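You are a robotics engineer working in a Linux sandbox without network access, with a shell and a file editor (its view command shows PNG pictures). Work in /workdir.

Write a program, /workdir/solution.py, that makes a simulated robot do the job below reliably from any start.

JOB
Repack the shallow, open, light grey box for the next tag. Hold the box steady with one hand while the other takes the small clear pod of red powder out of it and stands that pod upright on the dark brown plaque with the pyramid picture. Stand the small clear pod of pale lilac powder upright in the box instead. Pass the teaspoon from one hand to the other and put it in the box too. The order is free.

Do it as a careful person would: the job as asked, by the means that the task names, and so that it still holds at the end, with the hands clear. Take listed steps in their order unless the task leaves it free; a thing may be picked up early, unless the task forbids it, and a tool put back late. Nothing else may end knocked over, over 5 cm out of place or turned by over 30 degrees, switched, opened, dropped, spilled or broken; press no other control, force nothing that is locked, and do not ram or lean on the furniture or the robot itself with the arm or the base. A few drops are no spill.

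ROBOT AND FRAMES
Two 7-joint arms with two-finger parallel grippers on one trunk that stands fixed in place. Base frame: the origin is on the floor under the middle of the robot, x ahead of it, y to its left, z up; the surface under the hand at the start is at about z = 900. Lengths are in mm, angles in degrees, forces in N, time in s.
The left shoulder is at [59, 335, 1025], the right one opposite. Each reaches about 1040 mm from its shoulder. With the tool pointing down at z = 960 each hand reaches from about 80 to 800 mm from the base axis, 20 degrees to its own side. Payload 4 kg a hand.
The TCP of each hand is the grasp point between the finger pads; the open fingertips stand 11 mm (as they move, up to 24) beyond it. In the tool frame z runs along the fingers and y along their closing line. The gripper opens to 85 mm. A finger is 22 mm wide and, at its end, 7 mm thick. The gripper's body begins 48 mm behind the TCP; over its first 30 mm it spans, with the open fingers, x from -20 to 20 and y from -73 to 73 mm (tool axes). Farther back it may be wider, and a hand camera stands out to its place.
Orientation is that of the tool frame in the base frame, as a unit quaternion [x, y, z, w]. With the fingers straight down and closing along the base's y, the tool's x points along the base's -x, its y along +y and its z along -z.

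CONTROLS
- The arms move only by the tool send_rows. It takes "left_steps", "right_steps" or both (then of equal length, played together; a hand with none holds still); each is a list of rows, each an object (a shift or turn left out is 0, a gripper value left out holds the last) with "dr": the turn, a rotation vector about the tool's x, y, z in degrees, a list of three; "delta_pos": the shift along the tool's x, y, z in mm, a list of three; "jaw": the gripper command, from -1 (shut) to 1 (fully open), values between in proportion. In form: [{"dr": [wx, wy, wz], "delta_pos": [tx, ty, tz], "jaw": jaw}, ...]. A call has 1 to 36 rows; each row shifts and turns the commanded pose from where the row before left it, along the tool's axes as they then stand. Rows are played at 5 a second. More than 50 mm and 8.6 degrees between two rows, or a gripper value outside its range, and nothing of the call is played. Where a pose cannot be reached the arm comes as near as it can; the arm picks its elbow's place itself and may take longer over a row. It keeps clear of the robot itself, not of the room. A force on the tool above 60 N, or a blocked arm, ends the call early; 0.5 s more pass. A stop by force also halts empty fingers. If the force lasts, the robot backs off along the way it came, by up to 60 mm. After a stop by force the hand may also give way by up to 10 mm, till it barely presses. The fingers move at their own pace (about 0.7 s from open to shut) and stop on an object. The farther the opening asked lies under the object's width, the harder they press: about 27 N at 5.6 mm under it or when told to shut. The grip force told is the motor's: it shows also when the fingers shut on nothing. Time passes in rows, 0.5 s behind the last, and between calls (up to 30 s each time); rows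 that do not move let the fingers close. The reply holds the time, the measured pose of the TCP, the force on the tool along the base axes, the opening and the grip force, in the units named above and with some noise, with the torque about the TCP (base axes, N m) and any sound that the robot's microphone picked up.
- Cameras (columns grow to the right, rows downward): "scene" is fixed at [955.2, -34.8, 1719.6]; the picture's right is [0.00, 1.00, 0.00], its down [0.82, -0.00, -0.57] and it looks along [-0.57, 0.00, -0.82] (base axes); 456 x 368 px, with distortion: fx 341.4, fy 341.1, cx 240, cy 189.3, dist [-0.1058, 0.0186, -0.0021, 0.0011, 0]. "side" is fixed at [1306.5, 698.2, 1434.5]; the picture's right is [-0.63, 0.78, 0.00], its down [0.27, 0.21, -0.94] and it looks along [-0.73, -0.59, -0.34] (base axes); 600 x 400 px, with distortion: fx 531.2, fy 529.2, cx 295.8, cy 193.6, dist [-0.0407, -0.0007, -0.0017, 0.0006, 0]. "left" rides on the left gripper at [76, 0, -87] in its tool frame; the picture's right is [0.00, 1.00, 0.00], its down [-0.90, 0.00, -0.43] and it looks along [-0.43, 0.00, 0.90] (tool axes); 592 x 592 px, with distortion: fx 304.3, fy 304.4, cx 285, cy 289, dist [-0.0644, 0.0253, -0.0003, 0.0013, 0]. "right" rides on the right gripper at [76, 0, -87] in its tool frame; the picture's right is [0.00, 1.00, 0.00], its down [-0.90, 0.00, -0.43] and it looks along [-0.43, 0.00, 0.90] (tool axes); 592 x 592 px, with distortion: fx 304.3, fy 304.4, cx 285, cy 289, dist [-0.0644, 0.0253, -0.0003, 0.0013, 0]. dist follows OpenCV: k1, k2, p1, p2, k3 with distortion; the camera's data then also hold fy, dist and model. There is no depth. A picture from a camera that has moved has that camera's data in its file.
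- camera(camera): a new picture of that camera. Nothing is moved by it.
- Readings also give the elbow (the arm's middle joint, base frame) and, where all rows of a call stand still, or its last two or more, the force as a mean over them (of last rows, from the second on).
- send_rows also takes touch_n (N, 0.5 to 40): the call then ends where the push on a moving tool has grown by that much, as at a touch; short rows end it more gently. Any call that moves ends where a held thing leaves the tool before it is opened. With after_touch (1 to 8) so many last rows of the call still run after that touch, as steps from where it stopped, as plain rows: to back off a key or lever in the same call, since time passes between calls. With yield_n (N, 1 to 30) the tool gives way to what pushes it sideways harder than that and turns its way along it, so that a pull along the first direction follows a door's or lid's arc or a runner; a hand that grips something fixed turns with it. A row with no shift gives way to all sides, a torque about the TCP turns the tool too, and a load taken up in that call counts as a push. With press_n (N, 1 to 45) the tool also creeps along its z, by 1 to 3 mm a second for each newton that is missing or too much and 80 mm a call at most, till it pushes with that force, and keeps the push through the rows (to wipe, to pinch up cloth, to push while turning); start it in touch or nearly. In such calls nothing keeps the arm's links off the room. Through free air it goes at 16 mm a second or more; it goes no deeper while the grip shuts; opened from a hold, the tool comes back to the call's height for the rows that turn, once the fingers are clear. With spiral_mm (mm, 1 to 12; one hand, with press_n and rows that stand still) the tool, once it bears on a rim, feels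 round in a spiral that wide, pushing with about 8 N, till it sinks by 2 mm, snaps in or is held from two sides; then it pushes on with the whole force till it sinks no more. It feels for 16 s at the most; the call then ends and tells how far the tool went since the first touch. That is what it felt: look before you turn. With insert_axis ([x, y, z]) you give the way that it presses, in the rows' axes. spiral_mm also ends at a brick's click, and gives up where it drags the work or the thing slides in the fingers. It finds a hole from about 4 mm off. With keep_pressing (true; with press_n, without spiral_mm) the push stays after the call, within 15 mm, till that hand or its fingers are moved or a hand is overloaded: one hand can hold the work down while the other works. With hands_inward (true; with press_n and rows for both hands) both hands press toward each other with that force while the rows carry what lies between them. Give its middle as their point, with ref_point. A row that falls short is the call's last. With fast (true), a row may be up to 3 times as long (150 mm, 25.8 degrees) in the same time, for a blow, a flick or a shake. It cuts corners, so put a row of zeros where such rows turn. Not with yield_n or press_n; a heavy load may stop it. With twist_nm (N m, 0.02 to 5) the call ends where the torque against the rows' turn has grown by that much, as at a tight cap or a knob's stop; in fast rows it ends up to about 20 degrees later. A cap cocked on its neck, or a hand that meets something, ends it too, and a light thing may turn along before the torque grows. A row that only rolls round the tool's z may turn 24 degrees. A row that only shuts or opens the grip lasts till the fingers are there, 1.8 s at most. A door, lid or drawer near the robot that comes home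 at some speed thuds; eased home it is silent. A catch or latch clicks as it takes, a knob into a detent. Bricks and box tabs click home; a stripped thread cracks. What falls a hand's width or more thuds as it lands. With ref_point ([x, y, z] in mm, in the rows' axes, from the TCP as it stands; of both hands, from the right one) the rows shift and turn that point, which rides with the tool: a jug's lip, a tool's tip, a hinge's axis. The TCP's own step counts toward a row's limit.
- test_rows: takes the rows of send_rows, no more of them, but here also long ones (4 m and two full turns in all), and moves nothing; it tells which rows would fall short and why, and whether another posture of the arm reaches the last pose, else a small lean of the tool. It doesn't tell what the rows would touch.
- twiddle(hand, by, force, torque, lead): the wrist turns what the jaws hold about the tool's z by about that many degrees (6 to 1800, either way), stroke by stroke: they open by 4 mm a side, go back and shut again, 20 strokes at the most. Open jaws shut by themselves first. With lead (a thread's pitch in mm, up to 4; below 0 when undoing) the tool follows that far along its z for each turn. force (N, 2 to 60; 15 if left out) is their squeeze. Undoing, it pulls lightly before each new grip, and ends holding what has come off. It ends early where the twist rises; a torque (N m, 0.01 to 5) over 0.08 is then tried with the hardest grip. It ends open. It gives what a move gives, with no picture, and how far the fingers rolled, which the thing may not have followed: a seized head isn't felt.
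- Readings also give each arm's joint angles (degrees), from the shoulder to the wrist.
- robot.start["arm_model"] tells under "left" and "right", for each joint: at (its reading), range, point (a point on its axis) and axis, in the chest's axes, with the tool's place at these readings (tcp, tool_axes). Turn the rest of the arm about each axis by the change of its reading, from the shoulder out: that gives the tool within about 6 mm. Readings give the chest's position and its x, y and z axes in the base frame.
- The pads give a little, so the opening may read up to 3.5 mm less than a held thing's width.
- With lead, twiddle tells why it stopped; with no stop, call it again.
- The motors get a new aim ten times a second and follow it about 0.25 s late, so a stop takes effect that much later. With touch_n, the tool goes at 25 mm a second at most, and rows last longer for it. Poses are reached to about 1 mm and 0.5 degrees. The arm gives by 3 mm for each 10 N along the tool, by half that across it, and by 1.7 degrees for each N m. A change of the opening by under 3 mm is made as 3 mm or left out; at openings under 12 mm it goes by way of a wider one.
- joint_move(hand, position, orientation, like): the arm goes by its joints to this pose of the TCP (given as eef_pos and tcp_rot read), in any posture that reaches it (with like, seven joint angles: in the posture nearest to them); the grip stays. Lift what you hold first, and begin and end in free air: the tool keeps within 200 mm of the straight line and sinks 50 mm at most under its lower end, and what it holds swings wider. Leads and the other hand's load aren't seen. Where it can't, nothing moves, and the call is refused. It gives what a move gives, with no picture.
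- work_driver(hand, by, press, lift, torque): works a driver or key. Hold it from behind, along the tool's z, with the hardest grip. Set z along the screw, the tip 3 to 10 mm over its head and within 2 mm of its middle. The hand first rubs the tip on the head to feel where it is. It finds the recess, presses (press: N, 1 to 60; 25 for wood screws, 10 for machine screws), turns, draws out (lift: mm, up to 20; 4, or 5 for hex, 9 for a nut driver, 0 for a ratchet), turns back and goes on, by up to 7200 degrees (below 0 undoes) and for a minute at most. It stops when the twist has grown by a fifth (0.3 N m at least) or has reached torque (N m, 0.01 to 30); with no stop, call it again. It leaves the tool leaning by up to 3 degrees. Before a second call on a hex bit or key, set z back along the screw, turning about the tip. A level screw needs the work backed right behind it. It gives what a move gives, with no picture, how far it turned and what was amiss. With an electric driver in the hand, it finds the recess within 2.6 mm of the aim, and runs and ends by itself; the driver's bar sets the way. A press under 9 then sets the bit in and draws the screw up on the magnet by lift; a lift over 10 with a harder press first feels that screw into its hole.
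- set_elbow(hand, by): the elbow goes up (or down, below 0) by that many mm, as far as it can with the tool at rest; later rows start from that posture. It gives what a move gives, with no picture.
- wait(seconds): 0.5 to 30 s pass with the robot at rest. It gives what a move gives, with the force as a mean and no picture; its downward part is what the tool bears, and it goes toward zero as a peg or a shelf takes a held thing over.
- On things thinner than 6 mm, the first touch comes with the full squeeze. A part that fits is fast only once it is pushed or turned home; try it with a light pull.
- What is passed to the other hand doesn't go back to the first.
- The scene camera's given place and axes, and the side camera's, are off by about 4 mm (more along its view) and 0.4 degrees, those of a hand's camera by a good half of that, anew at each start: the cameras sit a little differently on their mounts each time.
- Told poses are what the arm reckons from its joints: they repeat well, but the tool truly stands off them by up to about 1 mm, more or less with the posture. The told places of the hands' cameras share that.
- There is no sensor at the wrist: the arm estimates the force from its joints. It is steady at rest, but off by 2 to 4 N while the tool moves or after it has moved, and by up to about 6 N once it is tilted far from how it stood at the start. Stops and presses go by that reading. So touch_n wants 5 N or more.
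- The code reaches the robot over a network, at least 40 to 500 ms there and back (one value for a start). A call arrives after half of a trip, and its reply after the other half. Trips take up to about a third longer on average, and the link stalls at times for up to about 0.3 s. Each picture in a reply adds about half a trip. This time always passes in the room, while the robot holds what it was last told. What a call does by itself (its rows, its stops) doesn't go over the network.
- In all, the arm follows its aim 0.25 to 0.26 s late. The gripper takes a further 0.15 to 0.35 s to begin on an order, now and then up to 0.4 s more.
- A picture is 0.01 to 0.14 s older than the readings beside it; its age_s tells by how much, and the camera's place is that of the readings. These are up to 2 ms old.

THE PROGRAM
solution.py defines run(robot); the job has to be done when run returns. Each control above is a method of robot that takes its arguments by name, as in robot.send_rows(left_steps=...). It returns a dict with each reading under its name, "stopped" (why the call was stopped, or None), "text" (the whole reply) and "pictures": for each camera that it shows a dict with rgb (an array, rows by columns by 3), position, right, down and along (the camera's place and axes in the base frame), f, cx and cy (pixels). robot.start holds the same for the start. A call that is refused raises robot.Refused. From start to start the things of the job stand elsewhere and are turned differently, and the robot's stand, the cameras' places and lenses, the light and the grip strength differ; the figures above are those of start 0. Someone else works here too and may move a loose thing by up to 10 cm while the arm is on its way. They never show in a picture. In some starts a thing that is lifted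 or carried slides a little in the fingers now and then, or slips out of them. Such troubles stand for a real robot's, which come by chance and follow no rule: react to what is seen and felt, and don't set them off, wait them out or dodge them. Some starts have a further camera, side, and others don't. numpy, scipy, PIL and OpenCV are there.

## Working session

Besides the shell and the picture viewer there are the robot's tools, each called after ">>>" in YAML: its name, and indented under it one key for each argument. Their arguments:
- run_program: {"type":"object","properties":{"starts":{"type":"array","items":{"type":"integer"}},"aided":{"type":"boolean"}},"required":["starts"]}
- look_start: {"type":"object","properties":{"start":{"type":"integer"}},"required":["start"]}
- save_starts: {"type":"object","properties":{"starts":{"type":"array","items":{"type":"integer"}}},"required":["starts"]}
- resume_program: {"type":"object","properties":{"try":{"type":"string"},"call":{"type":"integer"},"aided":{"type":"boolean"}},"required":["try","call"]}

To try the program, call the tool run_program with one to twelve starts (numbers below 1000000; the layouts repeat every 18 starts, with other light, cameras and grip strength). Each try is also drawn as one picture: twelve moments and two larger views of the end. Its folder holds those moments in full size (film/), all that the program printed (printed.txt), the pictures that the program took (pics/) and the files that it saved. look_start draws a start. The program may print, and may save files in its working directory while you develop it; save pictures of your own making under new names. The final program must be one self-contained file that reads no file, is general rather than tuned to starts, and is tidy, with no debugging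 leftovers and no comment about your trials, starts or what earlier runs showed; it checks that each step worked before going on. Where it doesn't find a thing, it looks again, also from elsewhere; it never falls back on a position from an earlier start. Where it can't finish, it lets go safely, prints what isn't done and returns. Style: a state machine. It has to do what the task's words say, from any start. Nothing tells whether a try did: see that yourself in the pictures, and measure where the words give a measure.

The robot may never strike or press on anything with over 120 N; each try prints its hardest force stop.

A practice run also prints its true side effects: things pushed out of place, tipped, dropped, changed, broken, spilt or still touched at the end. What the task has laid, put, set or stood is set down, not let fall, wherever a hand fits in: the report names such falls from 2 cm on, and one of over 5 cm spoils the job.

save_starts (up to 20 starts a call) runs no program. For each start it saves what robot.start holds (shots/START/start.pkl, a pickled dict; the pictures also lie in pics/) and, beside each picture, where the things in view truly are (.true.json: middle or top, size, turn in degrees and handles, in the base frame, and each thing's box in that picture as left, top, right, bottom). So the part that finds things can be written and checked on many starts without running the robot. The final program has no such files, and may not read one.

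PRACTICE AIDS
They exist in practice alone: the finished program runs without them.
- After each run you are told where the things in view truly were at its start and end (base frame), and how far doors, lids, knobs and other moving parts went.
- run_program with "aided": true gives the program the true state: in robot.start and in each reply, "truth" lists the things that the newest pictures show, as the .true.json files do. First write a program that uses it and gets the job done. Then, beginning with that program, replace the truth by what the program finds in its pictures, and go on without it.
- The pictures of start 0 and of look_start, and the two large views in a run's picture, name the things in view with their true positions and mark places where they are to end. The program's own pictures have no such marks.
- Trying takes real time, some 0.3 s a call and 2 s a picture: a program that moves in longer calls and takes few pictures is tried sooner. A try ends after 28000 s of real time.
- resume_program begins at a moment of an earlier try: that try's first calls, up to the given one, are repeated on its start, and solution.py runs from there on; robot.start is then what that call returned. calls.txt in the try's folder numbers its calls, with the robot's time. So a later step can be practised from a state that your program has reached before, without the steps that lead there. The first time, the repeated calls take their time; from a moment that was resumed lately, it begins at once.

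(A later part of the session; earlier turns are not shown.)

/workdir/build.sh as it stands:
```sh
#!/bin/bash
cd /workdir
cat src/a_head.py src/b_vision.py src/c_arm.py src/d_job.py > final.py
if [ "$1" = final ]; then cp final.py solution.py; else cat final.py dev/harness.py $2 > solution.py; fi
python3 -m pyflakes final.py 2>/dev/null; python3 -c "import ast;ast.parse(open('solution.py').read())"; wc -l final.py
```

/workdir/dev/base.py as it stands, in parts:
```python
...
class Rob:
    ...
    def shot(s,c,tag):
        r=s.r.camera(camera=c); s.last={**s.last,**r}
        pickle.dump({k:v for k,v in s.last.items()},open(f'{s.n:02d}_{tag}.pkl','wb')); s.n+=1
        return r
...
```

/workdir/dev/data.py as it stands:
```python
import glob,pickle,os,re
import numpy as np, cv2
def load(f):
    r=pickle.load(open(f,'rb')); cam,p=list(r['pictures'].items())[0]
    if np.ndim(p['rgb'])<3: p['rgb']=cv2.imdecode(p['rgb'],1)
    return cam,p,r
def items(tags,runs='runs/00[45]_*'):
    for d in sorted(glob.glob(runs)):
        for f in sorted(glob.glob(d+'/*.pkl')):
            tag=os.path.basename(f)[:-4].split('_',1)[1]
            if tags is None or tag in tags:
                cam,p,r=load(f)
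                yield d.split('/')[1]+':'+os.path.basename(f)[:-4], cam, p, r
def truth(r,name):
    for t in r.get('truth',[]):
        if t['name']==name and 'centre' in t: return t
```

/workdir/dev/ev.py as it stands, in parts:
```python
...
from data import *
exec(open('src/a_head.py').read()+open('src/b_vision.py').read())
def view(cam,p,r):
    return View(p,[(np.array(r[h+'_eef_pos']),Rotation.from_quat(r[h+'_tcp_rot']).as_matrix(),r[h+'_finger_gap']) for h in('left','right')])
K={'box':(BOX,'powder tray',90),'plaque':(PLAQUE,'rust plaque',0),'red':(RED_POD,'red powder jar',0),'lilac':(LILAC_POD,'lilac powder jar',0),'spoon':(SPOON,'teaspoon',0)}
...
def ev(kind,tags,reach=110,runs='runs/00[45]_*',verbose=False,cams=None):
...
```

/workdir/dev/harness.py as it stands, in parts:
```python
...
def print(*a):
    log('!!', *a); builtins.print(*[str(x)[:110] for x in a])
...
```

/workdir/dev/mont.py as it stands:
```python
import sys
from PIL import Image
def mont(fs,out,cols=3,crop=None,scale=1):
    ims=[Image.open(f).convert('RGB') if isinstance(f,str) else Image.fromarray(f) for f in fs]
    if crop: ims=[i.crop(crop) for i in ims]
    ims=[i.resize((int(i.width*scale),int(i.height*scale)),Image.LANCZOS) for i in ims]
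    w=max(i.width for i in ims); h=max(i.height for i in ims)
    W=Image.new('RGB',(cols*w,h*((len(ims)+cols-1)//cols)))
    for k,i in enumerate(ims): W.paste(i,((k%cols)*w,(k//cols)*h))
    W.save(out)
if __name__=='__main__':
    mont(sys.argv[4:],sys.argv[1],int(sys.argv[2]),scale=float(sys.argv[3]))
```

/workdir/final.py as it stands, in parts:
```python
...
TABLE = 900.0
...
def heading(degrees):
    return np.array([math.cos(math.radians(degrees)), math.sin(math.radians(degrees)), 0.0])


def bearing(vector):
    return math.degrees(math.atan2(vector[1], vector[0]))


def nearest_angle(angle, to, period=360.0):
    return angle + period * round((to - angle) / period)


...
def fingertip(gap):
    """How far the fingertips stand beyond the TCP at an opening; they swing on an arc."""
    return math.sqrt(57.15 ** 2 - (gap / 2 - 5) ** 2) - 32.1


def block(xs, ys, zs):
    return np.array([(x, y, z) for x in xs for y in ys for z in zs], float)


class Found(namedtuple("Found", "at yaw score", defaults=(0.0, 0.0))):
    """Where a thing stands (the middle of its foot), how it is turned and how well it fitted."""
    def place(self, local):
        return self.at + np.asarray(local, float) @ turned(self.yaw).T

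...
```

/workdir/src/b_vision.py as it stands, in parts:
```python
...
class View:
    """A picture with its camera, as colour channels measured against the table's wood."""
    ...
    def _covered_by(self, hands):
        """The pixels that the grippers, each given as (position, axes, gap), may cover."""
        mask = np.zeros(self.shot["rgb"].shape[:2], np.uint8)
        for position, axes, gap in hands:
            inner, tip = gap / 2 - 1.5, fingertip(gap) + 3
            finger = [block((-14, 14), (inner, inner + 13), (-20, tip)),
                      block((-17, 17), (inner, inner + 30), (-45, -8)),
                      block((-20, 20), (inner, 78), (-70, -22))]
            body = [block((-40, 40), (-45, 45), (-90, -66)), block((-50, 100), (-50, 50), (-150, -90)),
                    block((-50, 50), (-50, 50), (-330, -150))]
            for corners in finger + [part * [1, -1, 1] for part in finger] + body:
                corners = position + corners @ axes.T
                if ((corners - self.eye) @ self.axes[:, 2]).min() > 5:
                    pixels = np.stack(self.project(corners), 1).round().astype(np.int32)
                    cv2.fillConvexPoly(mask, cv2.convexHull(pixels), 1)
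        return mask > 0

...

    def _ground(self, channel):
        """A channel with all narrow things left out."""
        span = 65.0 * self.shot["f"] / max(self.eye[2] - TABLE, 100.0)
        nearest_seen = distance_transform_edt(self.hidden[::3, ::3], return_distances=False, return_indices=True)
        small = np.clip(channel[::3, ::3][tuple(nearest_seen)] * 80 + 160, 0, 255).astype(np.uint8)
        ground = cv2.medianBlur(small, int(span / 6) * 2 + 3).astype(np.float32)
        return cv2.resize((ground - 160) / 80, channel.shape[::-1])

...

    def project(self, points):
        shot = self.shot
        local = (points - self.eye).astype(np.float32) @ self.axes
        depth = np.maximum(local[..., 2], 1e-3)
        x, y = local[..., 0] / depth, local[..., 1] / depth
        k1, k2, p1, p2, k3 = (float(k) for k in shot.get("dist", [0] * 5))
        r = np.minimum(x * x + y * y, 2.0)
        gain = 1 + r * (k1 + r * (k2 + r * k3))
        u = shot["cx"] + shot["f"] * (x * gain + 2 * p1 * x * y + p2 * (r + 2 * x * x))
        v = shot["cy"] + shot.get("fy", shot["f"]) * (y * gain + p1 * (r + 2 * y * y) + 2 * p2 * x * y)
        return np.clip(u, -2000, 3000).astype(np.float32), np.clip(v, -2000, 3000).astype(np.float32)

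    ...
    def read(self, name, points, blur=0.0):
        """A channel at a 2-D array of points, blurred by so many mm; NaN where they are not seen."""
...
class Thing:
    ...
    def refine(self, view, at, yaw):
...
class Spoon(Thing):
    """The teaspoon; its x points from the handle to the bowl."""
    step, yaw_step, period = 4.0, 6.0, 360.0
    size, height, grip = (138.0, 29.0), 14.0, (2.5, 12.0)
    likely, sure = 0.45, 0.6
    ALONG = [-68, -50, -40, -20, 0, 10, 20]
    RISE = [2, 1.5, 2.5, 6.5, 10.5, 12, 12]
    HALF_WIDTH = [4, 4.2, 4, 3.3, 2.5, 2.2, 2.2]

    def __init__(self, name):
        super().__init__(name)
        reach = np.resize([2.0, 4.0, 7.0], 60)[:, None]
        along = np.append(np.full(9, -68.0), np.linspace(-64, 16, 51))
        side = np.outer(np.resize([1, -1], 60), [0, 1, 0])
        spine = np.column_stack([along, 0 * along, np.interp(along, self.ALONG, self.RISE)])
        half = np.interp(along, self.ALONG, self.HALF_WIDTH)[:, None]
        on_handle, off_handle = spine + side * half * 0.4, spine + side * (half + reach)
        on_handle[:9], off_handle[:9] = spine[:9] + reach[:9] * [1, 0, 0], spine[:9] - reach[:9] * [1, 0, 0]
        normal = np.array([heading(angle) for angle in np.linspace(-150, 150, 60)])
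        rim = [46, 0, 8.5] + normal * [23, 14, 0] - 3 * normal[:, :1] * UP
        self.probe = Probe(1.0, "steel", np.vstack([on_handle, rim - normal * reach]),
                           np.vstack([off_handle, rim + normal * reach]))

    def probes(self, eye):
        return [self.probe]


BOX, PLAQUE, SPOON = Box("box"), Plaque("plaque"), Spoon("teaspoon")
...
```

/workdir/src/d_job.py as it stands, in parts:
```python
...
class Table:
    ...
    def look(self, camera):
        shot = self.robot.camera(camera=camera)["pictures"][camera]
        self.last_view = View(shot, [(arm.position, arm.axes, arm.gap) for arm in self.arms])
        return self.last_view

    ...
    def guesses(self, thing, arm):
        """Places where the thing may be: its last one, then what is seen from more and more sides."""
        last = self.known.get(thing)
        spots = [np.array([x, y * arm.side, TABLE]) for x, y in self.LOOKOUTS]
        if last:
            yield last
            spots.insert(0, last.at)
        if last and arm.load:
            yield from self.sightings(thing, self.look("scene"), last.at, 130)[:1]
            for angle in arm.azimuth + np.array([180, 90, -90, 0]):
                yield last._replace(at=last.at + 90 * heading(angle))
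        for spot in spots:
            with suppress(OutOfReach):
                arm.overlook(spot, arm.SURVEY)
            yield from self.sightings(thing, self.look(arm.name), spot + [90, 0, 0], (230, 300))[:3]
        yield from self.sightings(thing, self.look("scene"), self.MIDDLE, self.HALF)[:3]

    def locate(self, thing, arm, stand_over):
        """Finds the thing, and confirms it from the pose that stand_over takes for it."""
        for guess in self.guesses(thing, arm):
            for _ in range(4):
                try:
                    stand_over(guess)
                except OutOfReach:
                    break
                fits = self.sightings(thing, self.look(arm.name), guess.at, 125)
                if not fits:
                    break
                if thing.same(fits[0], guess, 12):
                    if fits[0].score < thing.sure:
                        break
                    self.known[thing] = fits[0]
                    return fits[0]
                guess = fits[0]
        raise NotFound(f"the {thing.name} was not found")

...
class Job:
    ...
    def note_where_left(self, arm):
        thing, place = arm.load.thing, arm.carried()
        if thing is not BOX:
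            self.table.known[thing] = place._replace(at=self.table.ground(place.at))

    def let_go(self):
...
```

View /workdir/pics/m1.png

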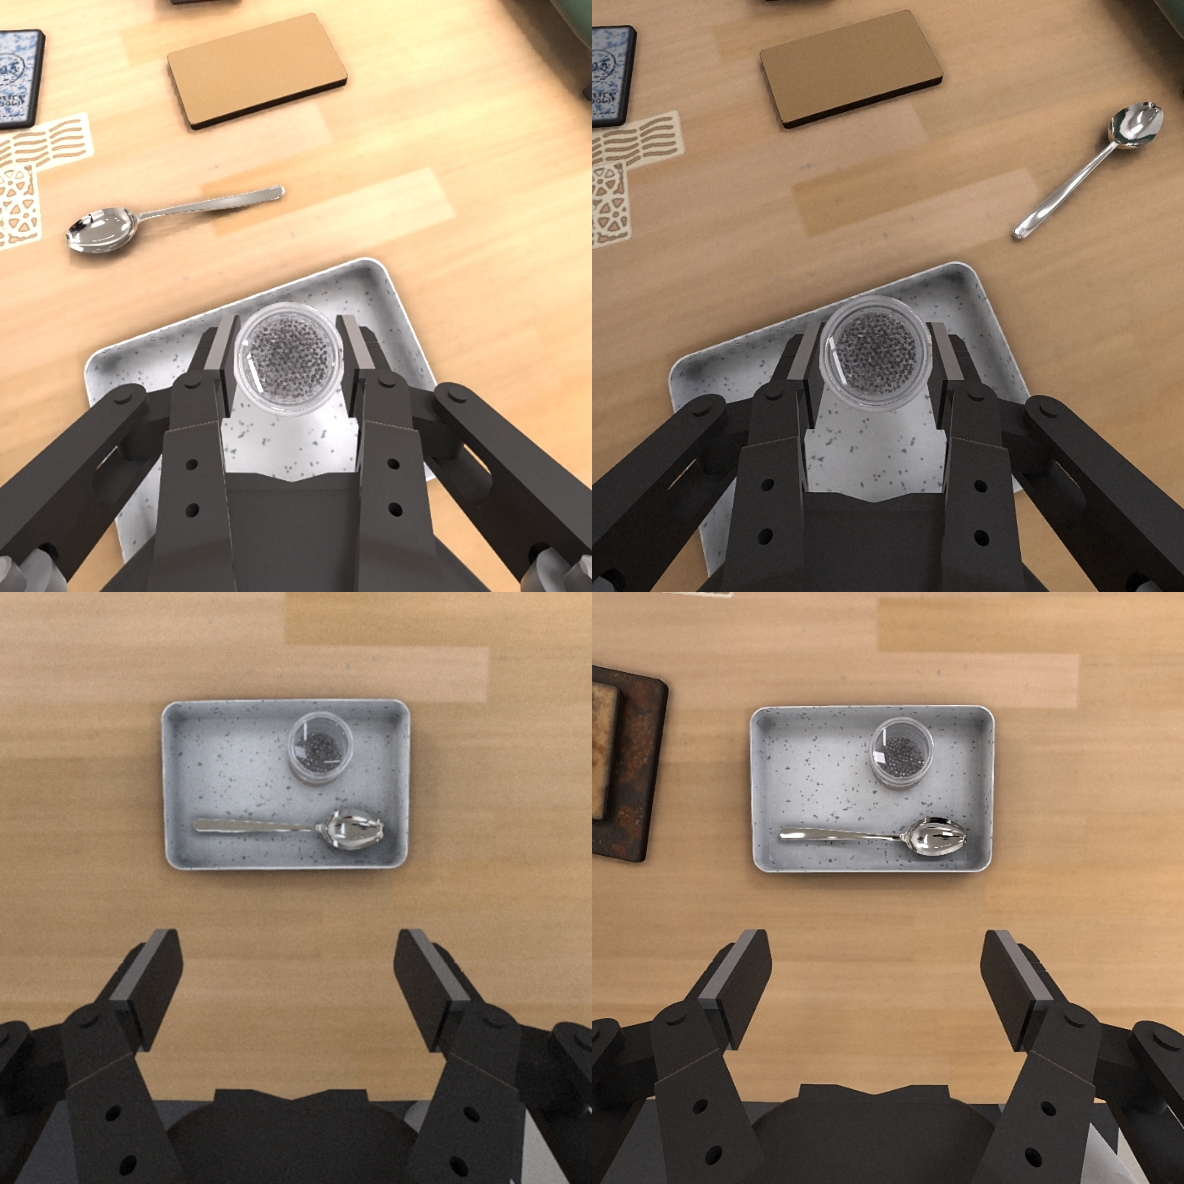

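```bash
cd /workdir && python3 - <<'E'
import re
s=open('src/b_vision.py').read()
s=s.replace('''        """The pixels that the grippers, each given as (position, axes, gap), may cover."""
        mask = np.zeros(self.shot["rgb"].shape[:2], np.uint8)
        for position, axes, gap in hands:
            inner, tip = gap / 2 - 1.5, fingertip(gap) + 3
''','''        """The pixels that the grippers, and what lies between their fingers, may cover."""
        mask = np.zeros(self.shot["rgb"].shape[:2], np.uint8)
        for hand in hands:
            inner, tip = hand.gap / 2 - 1.5, fingertip(hand.gap) + 3
''')
s=s.replace('''            for corners in finger + [part * [1, -1, 1] for part in finger] + body:
                corners = position + corners @ axes.T
''','''            if hand.load:
                body.append(block((-24, 24), (-inner, inner), (0, tip + 8)))
            for corners in finger + [part * [1, -1, 1] for part in finger] + body:
                corners = hand.position + corners @ hand.axes.T
''')
open('src/b_vision.py','w').write(s)
s=open('src/d_job.py').read()
s=s.replace("View(shot, [(arm.position, arm.axes, arm.gap) for arm in self.arms])","View(shot, self.arms)")
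open('src/d_job.py','w').write(s)
s=open('dev/ev.py').read()
s=s.replace("""    return View(p,[(np.array(r[h+'_eef_pos']),Rotation.from_quat(r[h+'_tcp_rot']).as_matrix(),r[h+'_finger_gap']) for h in('left','right')])""",
"""    H=namedtuple('H','position axes gap load')
    return View(p,[H(np.array(r[h+'_eef_pos']),Rotation.from_quat(r[h+'_tcp_rot']).as_matrix(),r[h+'_finger_gap'],MASK[0] and r[h+'_gripper_force']>8) for h in('left','right')])
MASK=[True]""")
open('dev/ev.py','w').write(s)
E
python3 - <<'E'
import sys; sys.path.insert(0,'dev')
import ev
from ev import *
for m in (False,True):
    MASK[0]=m
    ev('box',['stand_lilac'],125,'runs/00[78]_*',verbose=m,cams=['left']); ev('box',['lilover'],125); ev('plaque',['stand_red'],125,'runs/00[78]_*')
ims=[]
from mont import mont
for tag in ('stand_lilac','stand_red'):
    n,cam,p,r=next(items([tag],'runs/008_start73')); v=view(cam,p,r); im=p['rgb'].copy(); im[v.hidden,0]=200; ims.append(im)
for st in ('78','73'):
    n,cam,p,r=next(items(['check_spoon'],'runs/008_start'+st)); v=view(cam,p,r); ims.append(cv2.resize((v.channels['steel'][60:356,140:436]*255).astype('uint8'),(592,592)))
mont(ims,'pics/m1.png',2,scale=0.8)
E
```

```text
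box    stand_lilac['left'] n=9 mean [ 0.4 -1.6 -0.1] sd [1.7 1.9 0.3] max [3.  4.5 0.6] score 0.50..0.67 rival 0.52  0.1s 
box    lilover  n=14 mean [ 0.1 -0.2 -0.2] sd [2.2 2.1 0.5] max [4.  4.1 1.1] score 0.52..0.68 rival 0.52  0.1s 
plaque stand_red n=8 mean [-0.4 -0.2 -0. ] sd [1.2 1.2 0.4] max [3.  2.9 0.6] score 0.74..0.83 rival 0.33  0.2s 
   007_start54:015_stand_lilac [ 2.25 -1.59  0.    0.33  0.22] [-25. -27.   0.]
   007_start54:017_stand_lilac [ 4.2  -2.23  1.08  0.35  0.24] [-24. -28.   0.]
   007_start57:015_stand_lilac [1.74 1.1  1.8  0.43 0.33] [-26. -24.   0.]
   008_start72:015_stand_lilac [-2.24 -1.28 -0.37  0.38  0.27] [-30. -28.   0.]
   008_start73:015_stand_lilac [-6.48  4.37 -7.82  0.28  0.25] [-29. -26.   0.]
   008_start74:015_stand_lilac [ 2.76 -2.9   1.08  0.46  0.34] [-24. -27.   0.]
   008_start76:015_stand_lilac [-0.48 -2.24 -0.39  0.44  0.3 ] [-26. -26.   0.]
   008_start77:015_stand_lilac [ 2.99 -4.75  1.08  0.44  0.31] [-26. -31.   0.]
   008_start78:015_stand_lilac [ 1.16 -1.52  0.    0.43  0.29] [-25. -28.   0.]
box    stand_lilac['left'] n=9 mean [ 0.7 -1.2 -0.4] sd [3.1 2.5 2.7] max [6.5 4.7 7.8] score 0.28..0.46 rival 0.34  0.1s 
box    lilover  n=14 mean [0.5 0.5 0.1] sd [2.8 2.6 2.3] max [6.7 6.  7.6] score 0.28..0.47 rival 0.32  0.1s 
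plaque stand_red n=8 mean [-0.4 -0.3  0.1] sd [1.2 1.2 0.4] max [2.8 2.9 0.8] score 0.69..0.79 rival 0.43  0.2s 
```

View /workdir/pics/m1.png

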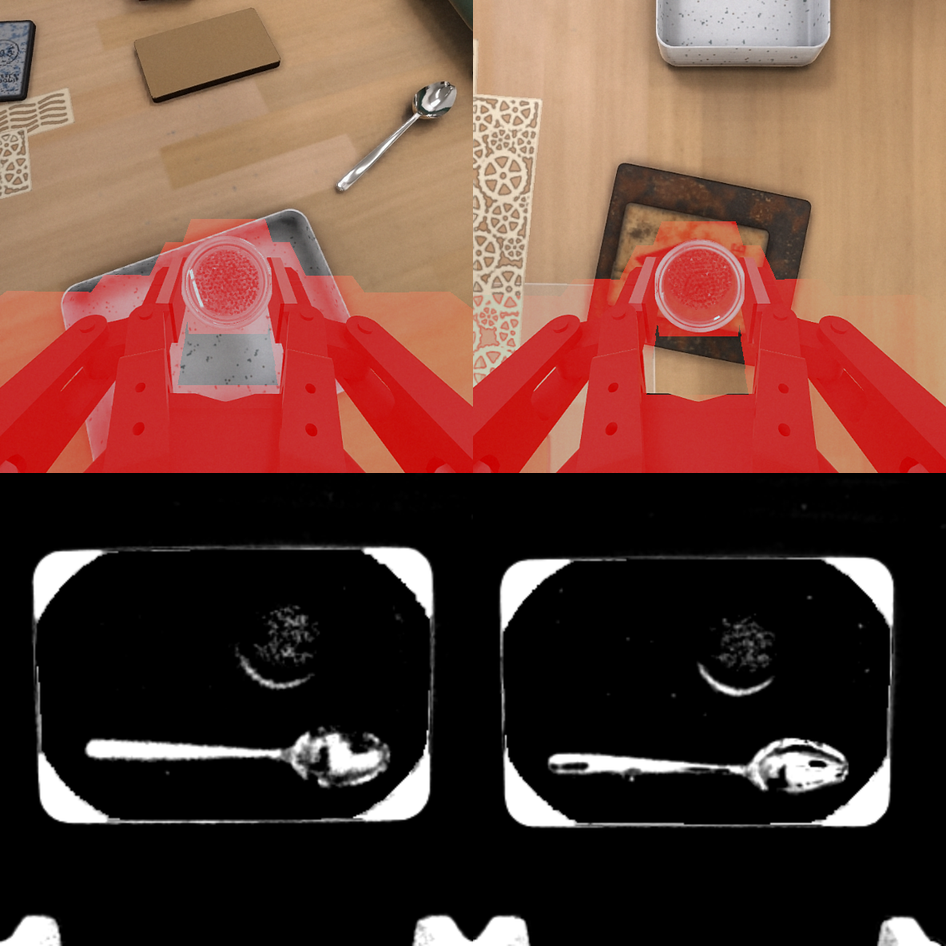

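```bash
cd /workdir && python3 - <<'E'
s=open('src/b_vision.py').read()
s=s.replace('''"""The pixels that the grippers, and what lies between their fingers, may cover."""''','''"""The pixels that the grippers may cover."""''')
s=s.replace('''            if hand.load:
                body.append(block((-24, 24), (-inner, inner), (0, tip + 8)))
''','')
open('src/b_vision.py','w').write(s)
E
cat > dev/steel.py <<'E'
import sys; sys.path.insert(0,'dev')
import ev
from ev import *
from mont import mont
old_steel=View._steel
def _steel(self, warm, light):
    ground=self._ground(warm)
    px=self.shot["f"] / max(self.eye[2] - TABLE, 100.0)
    # plastic: cold areas that are wider than a spoon
    k=lambda mm: cv2.getStructuringElement(cv2.MORPH_ELLIPSE,(int(mm*px)|1,)*2)
    core=(ground<-0.38).astype(np.uint8)
    near=cv2.dilate(core,k(P['d']))>0
    coldest=cv2.erode(ground,k(P['d']))
    plastic=(core>0)|(near&(warm<coldest+P['c']))
    on_wood = np.maximum((ground - warm) / 0.2, np.abs(light - self._ground(light)) / 0.3) - 0.2
    on_plastic = (warm - coldest) / 0.08 - 0.4
    on_plastic=np.maximum(on_plastic, (np.abs(light-self._ground(light))-P['l0'])/P['l1'])
    stands_out = np.clip(np.where(plastic, on_plastic, on_wood), 0, 1)
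    return stands_out * np.where(core>0,np.maximum(P['w'],np.clip(-warm / 0.2 - 0.3, 0, 1)),np.clip(-warm / 0.2 - 0.3, 0, 1))
P=dict(d=30,c=0.08,l0=9,l1=0.3,w=0)
def go():
    ev('spoon',['check_spoon'],110,'runs/00[78]_*');ev('spoon',['end','passed','spat'],110)
if __name__=='__main__':
    go()
    View._steel=_steel
    for upd in ({},dict(w=1),dict(l0=0.3),dict(l0=0.2,l1=0.2)):
        P.update(upd); print(P); go()
    ims=[]
    for st in ('78','73','72'):
        n,cam,p,r=next(items(['check_spoon'],'runs/008_start'+st)); v=view(cam,p,r); ims.append((v.channels['steel'][60:356,140:436]*255).astype('uint8'))
    mont(ims,'pics/m1.png',3)
E
python3 dev/steel.py
```

```text
spoon  check_spoon n=16 mean [ 0.3 -1.4 -0.6] sd [1.6 2.5 0.8] max [2.8 5.9 2.6] score 0.60..0.74 rival 0.40  0.4s 
spoon  end      n=14 mean [0.6 0.5 0.3] sd [2.2 1.7 0.9] max [5.8 3.  2.2] score 0.70..0.79 rival 0.49  0.4s 
spoon  passed   n=13 mean [ 0.4 -1.1 -0.8] sd [1.5 1.9 1. ] max [4.  4.7 1.9] score 0.82..0.90 rival 0.46  0.4s MISS [('26', 0.23)]
spoon  spat     n=14 mean [ 1.4 -0.3 -0.6] sd [4.6 3.9 6. ] max [11.8  9.9 14.4] score 0.44..0.99 rival 0.63  0.4s 
{'d': 30, 'c': 0.08, 'l0': 9, 'l1': 0.3, 'w': 0}
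spoon  check_spoon n=16 mean [ 0.1 -1.5 -0.9] sd [1.7 2.8 1. ] max [2.7 6.6 3. ] score 0.66..0.77 rival 0.38  0.4s 
spoon  end      n=14 mean [ 0.5 -0.3 -0.5] sd [2.3 2.  0.9] max [5.8 4.1 2.2] score 0.71..0.83 rival 0.49  0.4s 
spoon  passed   n=13 mean [ 0.4 -1.1 -0.8] sd [1.5 1.9 1. ] max [4.  4.7 1.9] score 0.82..0.90 rival 0.46  0.5s MISS [('26', 0.25)]
spoon  spat     n=14 mean [ 1.4 -0.3 -0.6] sd [4.6 3.9 6. ] max [11.8  9.9 14.4] score 0.44..0.99 rival 0.63  0.5s 
{'d': 30, 'c': 0.08, 'l0': 9, 'l1': 0.3, 'w': 1}
spoon  check_spoon n=16 mean [ 0.1 -1.4 -0.9] sd [1.7 2.8 1. ] max [2.7 6.6 3. ] score 0.66..0.78 rival 0.38  0.4s 
spoon  end      n=14 mean [ 0.5 -0.3 -0.5] sd [2.3 2.  0.9] max [5.8 4.1 2.2] score 0.71..0.83 rival 0.49  0.4s 
spoon  passed   n=13 mean [ 0.4 -1.1 -0.8] sd [1.5 1.9 1. ] max [4.  4.7 1.9] score 0.82..0.90 rival 0.46  0.5s MISS [('26', 0.25)]
spoon  spat     n=14 mean [ 1.4 -0.3 -0.6] sd [4.6 3.9 6. ] max [11.8  9.9 14.4] score 0.44..0.99 rival 0.63  0.5s 
{'d': 30, 'c': 0.08, 'l0': 0.3, 'l1': 0.3, 'w': 1}
spoon  check_spoon n=16 mean [-0.2  0.3 -1. ] sd [1.7 2.4 1. ] max [3.  5.8 2.5] score 0.64..0.74 rival 0.45  0.4s 
spoon  end      n=14 mean [0.4 0.2 0.1] sd [2.3 3.2 1. ] max [5.8 9.4 2.2] score 0.59..0.78 rival 0.49  0.4s 
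spoon  passed   n=13 mean [ 0.4 -1.1 -0.8] sd [1.5 1.9 1. ] max [4.  4.7 1.9] score 0.82..0.90 rival 0.46  0.5s MISS [('26', 0.25)]
spoon  spat     n=14 mean [ 1.4 -0.3 -0.6] sd [4.6 3.9 6. ] max [11.8  9.9 14.4] score 0.44..0.99 rival 0.63  0.5s 
{'d': 30, 'c': 0.08, 'l0': 0.2, 'l1': 0.2, 'w': 1}
spoon  check_spoon n=16 mean [-0.7  2.1 -1.6] sd [1.7 1.5 0.9] max [3.7 5.4 3. ] score 0.56..0.72 rival 0.52  0.4s 
spoon  end      n=14 mean [-0.1  3.2 -1.2] sd [2.5 2.7 1.3] max [5.8 7.2 3. ] score 0.55..0.78 rival 0.50  0.4s 
spoon  passed   n=13 mean [ 0.4 -1.1 -0.8] sd [1.5 1.9 1. ] max [4.  4.7 1.9] score 0.82..0.90 rival 0.46  0.4s MISS [('26', 0.26)]
spoon  spat     n=14 mean [ 1.4 -0.3 -0.6] sd [4.6 3.9 6. ] max [11.8  9.9 14.4] score 0.44..0.99 rival 0.63  0.5s 
```

View /workdir/pics/m1.png

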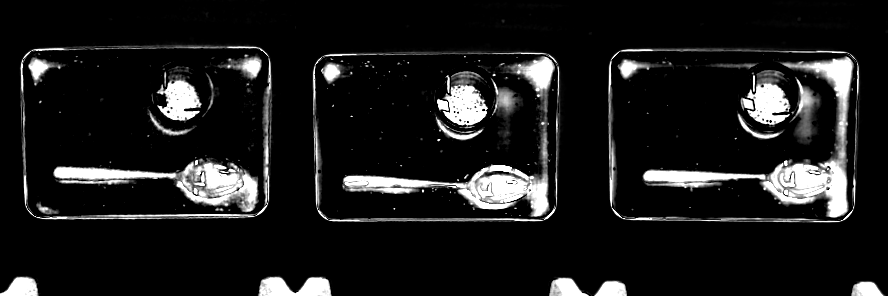

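```bash
cd /workdir && python3 - <<'E'
s=open('src/b_vision.py').read()
old=s[s.index('    def _ground(self, channel):'):s.index('    def project(self, points):')]
new='''    def _pixels(self, length):
        return length * self.shot["f"] / max(self.eye[2] - TABLE, 100.0)

    def _ground(self, channel):
        """A channel with all narrow things left out."""
        nearest_seen = distance_transform_edt(self.hidden[::3, ::3], return_distances=False, return_indices=True)
        small = np.clip(channel[::3, ::3][tuple(nearest_seen)] * 80 + 160, 0, 255).astype(np.uint8)
        ground = cv2.medianBlur(small, int(self._pixels(65) / 6) * 2 + 3).astype(np.float32)
        return cv2.resize((ground - 160) / 80, channel.shape[::-1])

    def _steel(self, warm, light):
        """Steel is colder than wood, warmer than the box's plastic, and it mirrors."""
        ground = self._ground(warm)
        coldest = cv2.erode(ground, np.ones((int(self._pixels(26)) | 1,) * 2, np.uint8))
        plastic = (coldest < -0.38) & ((ground < -0.38) | (warm < coldest + 0.08))
        on_wood = np.maximum((ground - warm) / 0.2, np.abs(light - self._ground(light)) / 0.3) - 0.2
        on_plastic = (warm - coldest) / 0.08 - 0.4
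        return np.clip(np.where(plastic, on_plastic, on_wood), 0, 1) * np.clip(-warm / 0.2 - 0.3, 0, 1)

'''
s=s.replace(old,new)
open('src/b_vision.py','w').write(s)
E
python3 - <<'E'
import sys; sys.path.insert(0,'dev')
from ev import *
from mont import mont
ev('spoon',['check_spoon'],110,'runs/00[78]_*');ev('spoon',['sp','spover','end','passed'],110)
ims=[]
for n,cam,p,r in list(items(['spat']))+list(items(['take_spoon'],'runs/00[78]_*')):
    if r['right_eef_pos'][2]>940: continue
    t=truth(r,'teaspoon')
    if not t: print(n,'no truth'); continue
    v=view(cam,p,r); at=np.array(t['centre'][:2]+[900.])
    f=SPOON.refine(v,at+[1,1,0],t['yaw']+1)
    print(n[4:],'rel',round(nearest_angle(t['yaw']-bearing(Rotation.from_quat(r['right_tcp_rot']).as_matrix()[:,0]),0)),(f.at-at).round(1)[:2],round(nearest_angle(f.yaw-t['yaw'],0),1),round(f.score,2), 'gap',r['right_finger_gap'])
    if f.score<0.75: im=p['rgb'].copy(); im[v.hidden,0]=160; ims.append(im)
mont(ims[:6],'pics/m1.png',3,scale=0.6)
E
```

```text
spoon  check_spoon n=16 mean [ 0.1 -1.5 -0.9] sd [1.7 2.8 1. ] max [2.7 6.6 3. ] score 0.66..0.77 rival 0.38  0.4s 
spoon  sp       n=14 mean [ 0.5 -0.4  0.3] sd [2.  2.  0.5] max [3.9 4.8 1. ] score 0.94..1.00 rival 0.56  0.4s 
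spoon  spover   n=13 mean [ 0.7 -0.6  0.3] sd [1.7 1.5 0.4] max [3.3 3.9 0.8] score 0.96..1.00 rival 0.59  0.4s MISS [('21', 0.53)]
spoon  end      n=14 mean [ 0.5 -0.3 -0.5] sd [2.3 2.  0.9] max [5.8 4.1 2.2] score 0.72..0.82 rival 0.49  0.4s 
spoon  passed   n=13 mean [ 0.4 -1.1 -0.8] sd [1.5 1.9 1. ] max [4.  4.7 1.9] score 0.82..0.90 rival 0.46  0.4s MISS [('26', 0.25)]
start18:20_spat rel 0 [0.6 0.6] 0.2 0.98 gap 25.5
start19:20_spat rel 0 [-0.3 -2.6] -0.2 0.99 gap 25.9
start20:20_spat rel 0 [ 2.3 -2. ] 1.0 0.96 gap 26.0
start21:20_spat rel 0 [-1.7  0.1] 0.6 0.96 gap 26.0
start22:20_spat rel 0 [-2.2  0.4] -0.5 0.95 gap 26.5
start23:20_spat rel 0 [ 3. -1.] -0.8 0.98 gap 26.1
start25:20_spat rel 0 [ 3.  -0.2] 0.0 0.97 gap 25.7
start26:20_spat rel 4 [ 1.5 -1.5] 1.7 0.45 gap 26.4
start27:20_spat rel 0 [ 2.5 -0.7] 0.6 0.98 gap 26.0
start28:20_spat rel 0 [ 0.5 -2.5] -0.1 0.97 gap 26.2
start29:20_spat rel 0 [-2.   0.2] -0.8 0.94 gap 26.4
start30:20_spat rel 0 [-0.5 -0.6] -0.7 0.99 gap 26.0
start31:20_spat rel 0 [0.1 1.8] 0.3 0.92 gap 26.5
start32:20_spat rel 0 [-1.7  1.9] 1.4 0.98 gap 25.5
start54:022_take_spoon rel -1 [1.  1.5] 1.0 0.96 gap 25.7
start57:020_take_spoon rel 0 [-1.9  1.9] 1.0 0.62 gap 26.0
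start57:023_take_spoon rel 2 [-1.9 -3.2] -1.3 0.93 gap 26.4
start72:020_take_spoon rel 1 [ 1.  -1.7] 0.4 0.26 gap 25.7
start72:023_take_spoon rel -1 [0.7 1.1] 0.2 0.91 gap 26.1
start72:025_take_spoon rel 0 [-0.5  0.5] -0.1 0.92 gap 26.4
start73:020_take_spoon rel 1 [ 2.2 -1. ] -0.2 0.99 gap 26.0
start74:020_take_spoon rel 1 [-0.3  0.4] 0.4 0.97 gap 25.9
start76:020_take_spoon rel 0 [ 0.2 -1.3] 0.3 0.96 gap 25.6
start77:020_take_spoon rel 0 [-0.2 -1.3] -0.8 0.99 gap 26.0
start78:020_take_spoon rel 0 [1.  1.7] -0.4 0.89 gap 26.4
```

View /workdir/pics/m1.png

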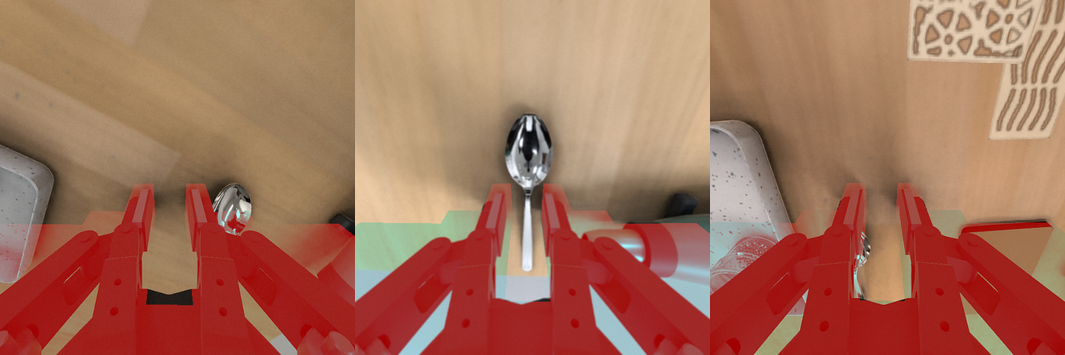

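```bash
cd /workdir && python3 - <<'E'
s=open('src/d_job.py').read()
s=s.replace('''        """Finds the thing, and confirms it from the pose that stand_over takes for it."""
''','''        """Finds the thing: a look from the pose that stand_over takes must agree with the guess."""
''')
s=s.replace('''                    if fits[0].score < thing.sure:
                        break
                    self.known[thing] = fits[0]
                    return fits[0]
''','''                    found = fits[0]._replace(score=max(fits[0].score, guess.score))
                    if found.score < thing.sure:
                        break
                    self.known[thing] = found
                    return found
''')
s=s.replace('''                yield last._replace(at=last.at + 90 * heading(angle))
''','''                yield Found(last.at + 90 * heading(angle), last.yaw)
''')
s=s.replace('''            self.table.known[thing] = place._replace(at=self.table.ground(place.at))
''','''            self.table.known[thing] = Found(self.table.ground(place.at), place.yaw, thing.sure)
''')
open('src/d_job.py','w').write(s)
s=open('src/b_vision.py').read()
s=s.replace("likely, sure = 0.45, 0.6","likely, sure = 0.45, 0.64")
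open('src/b_vision.py','w').write(s)
E
./build.sh
```

```text
990 final.py
```

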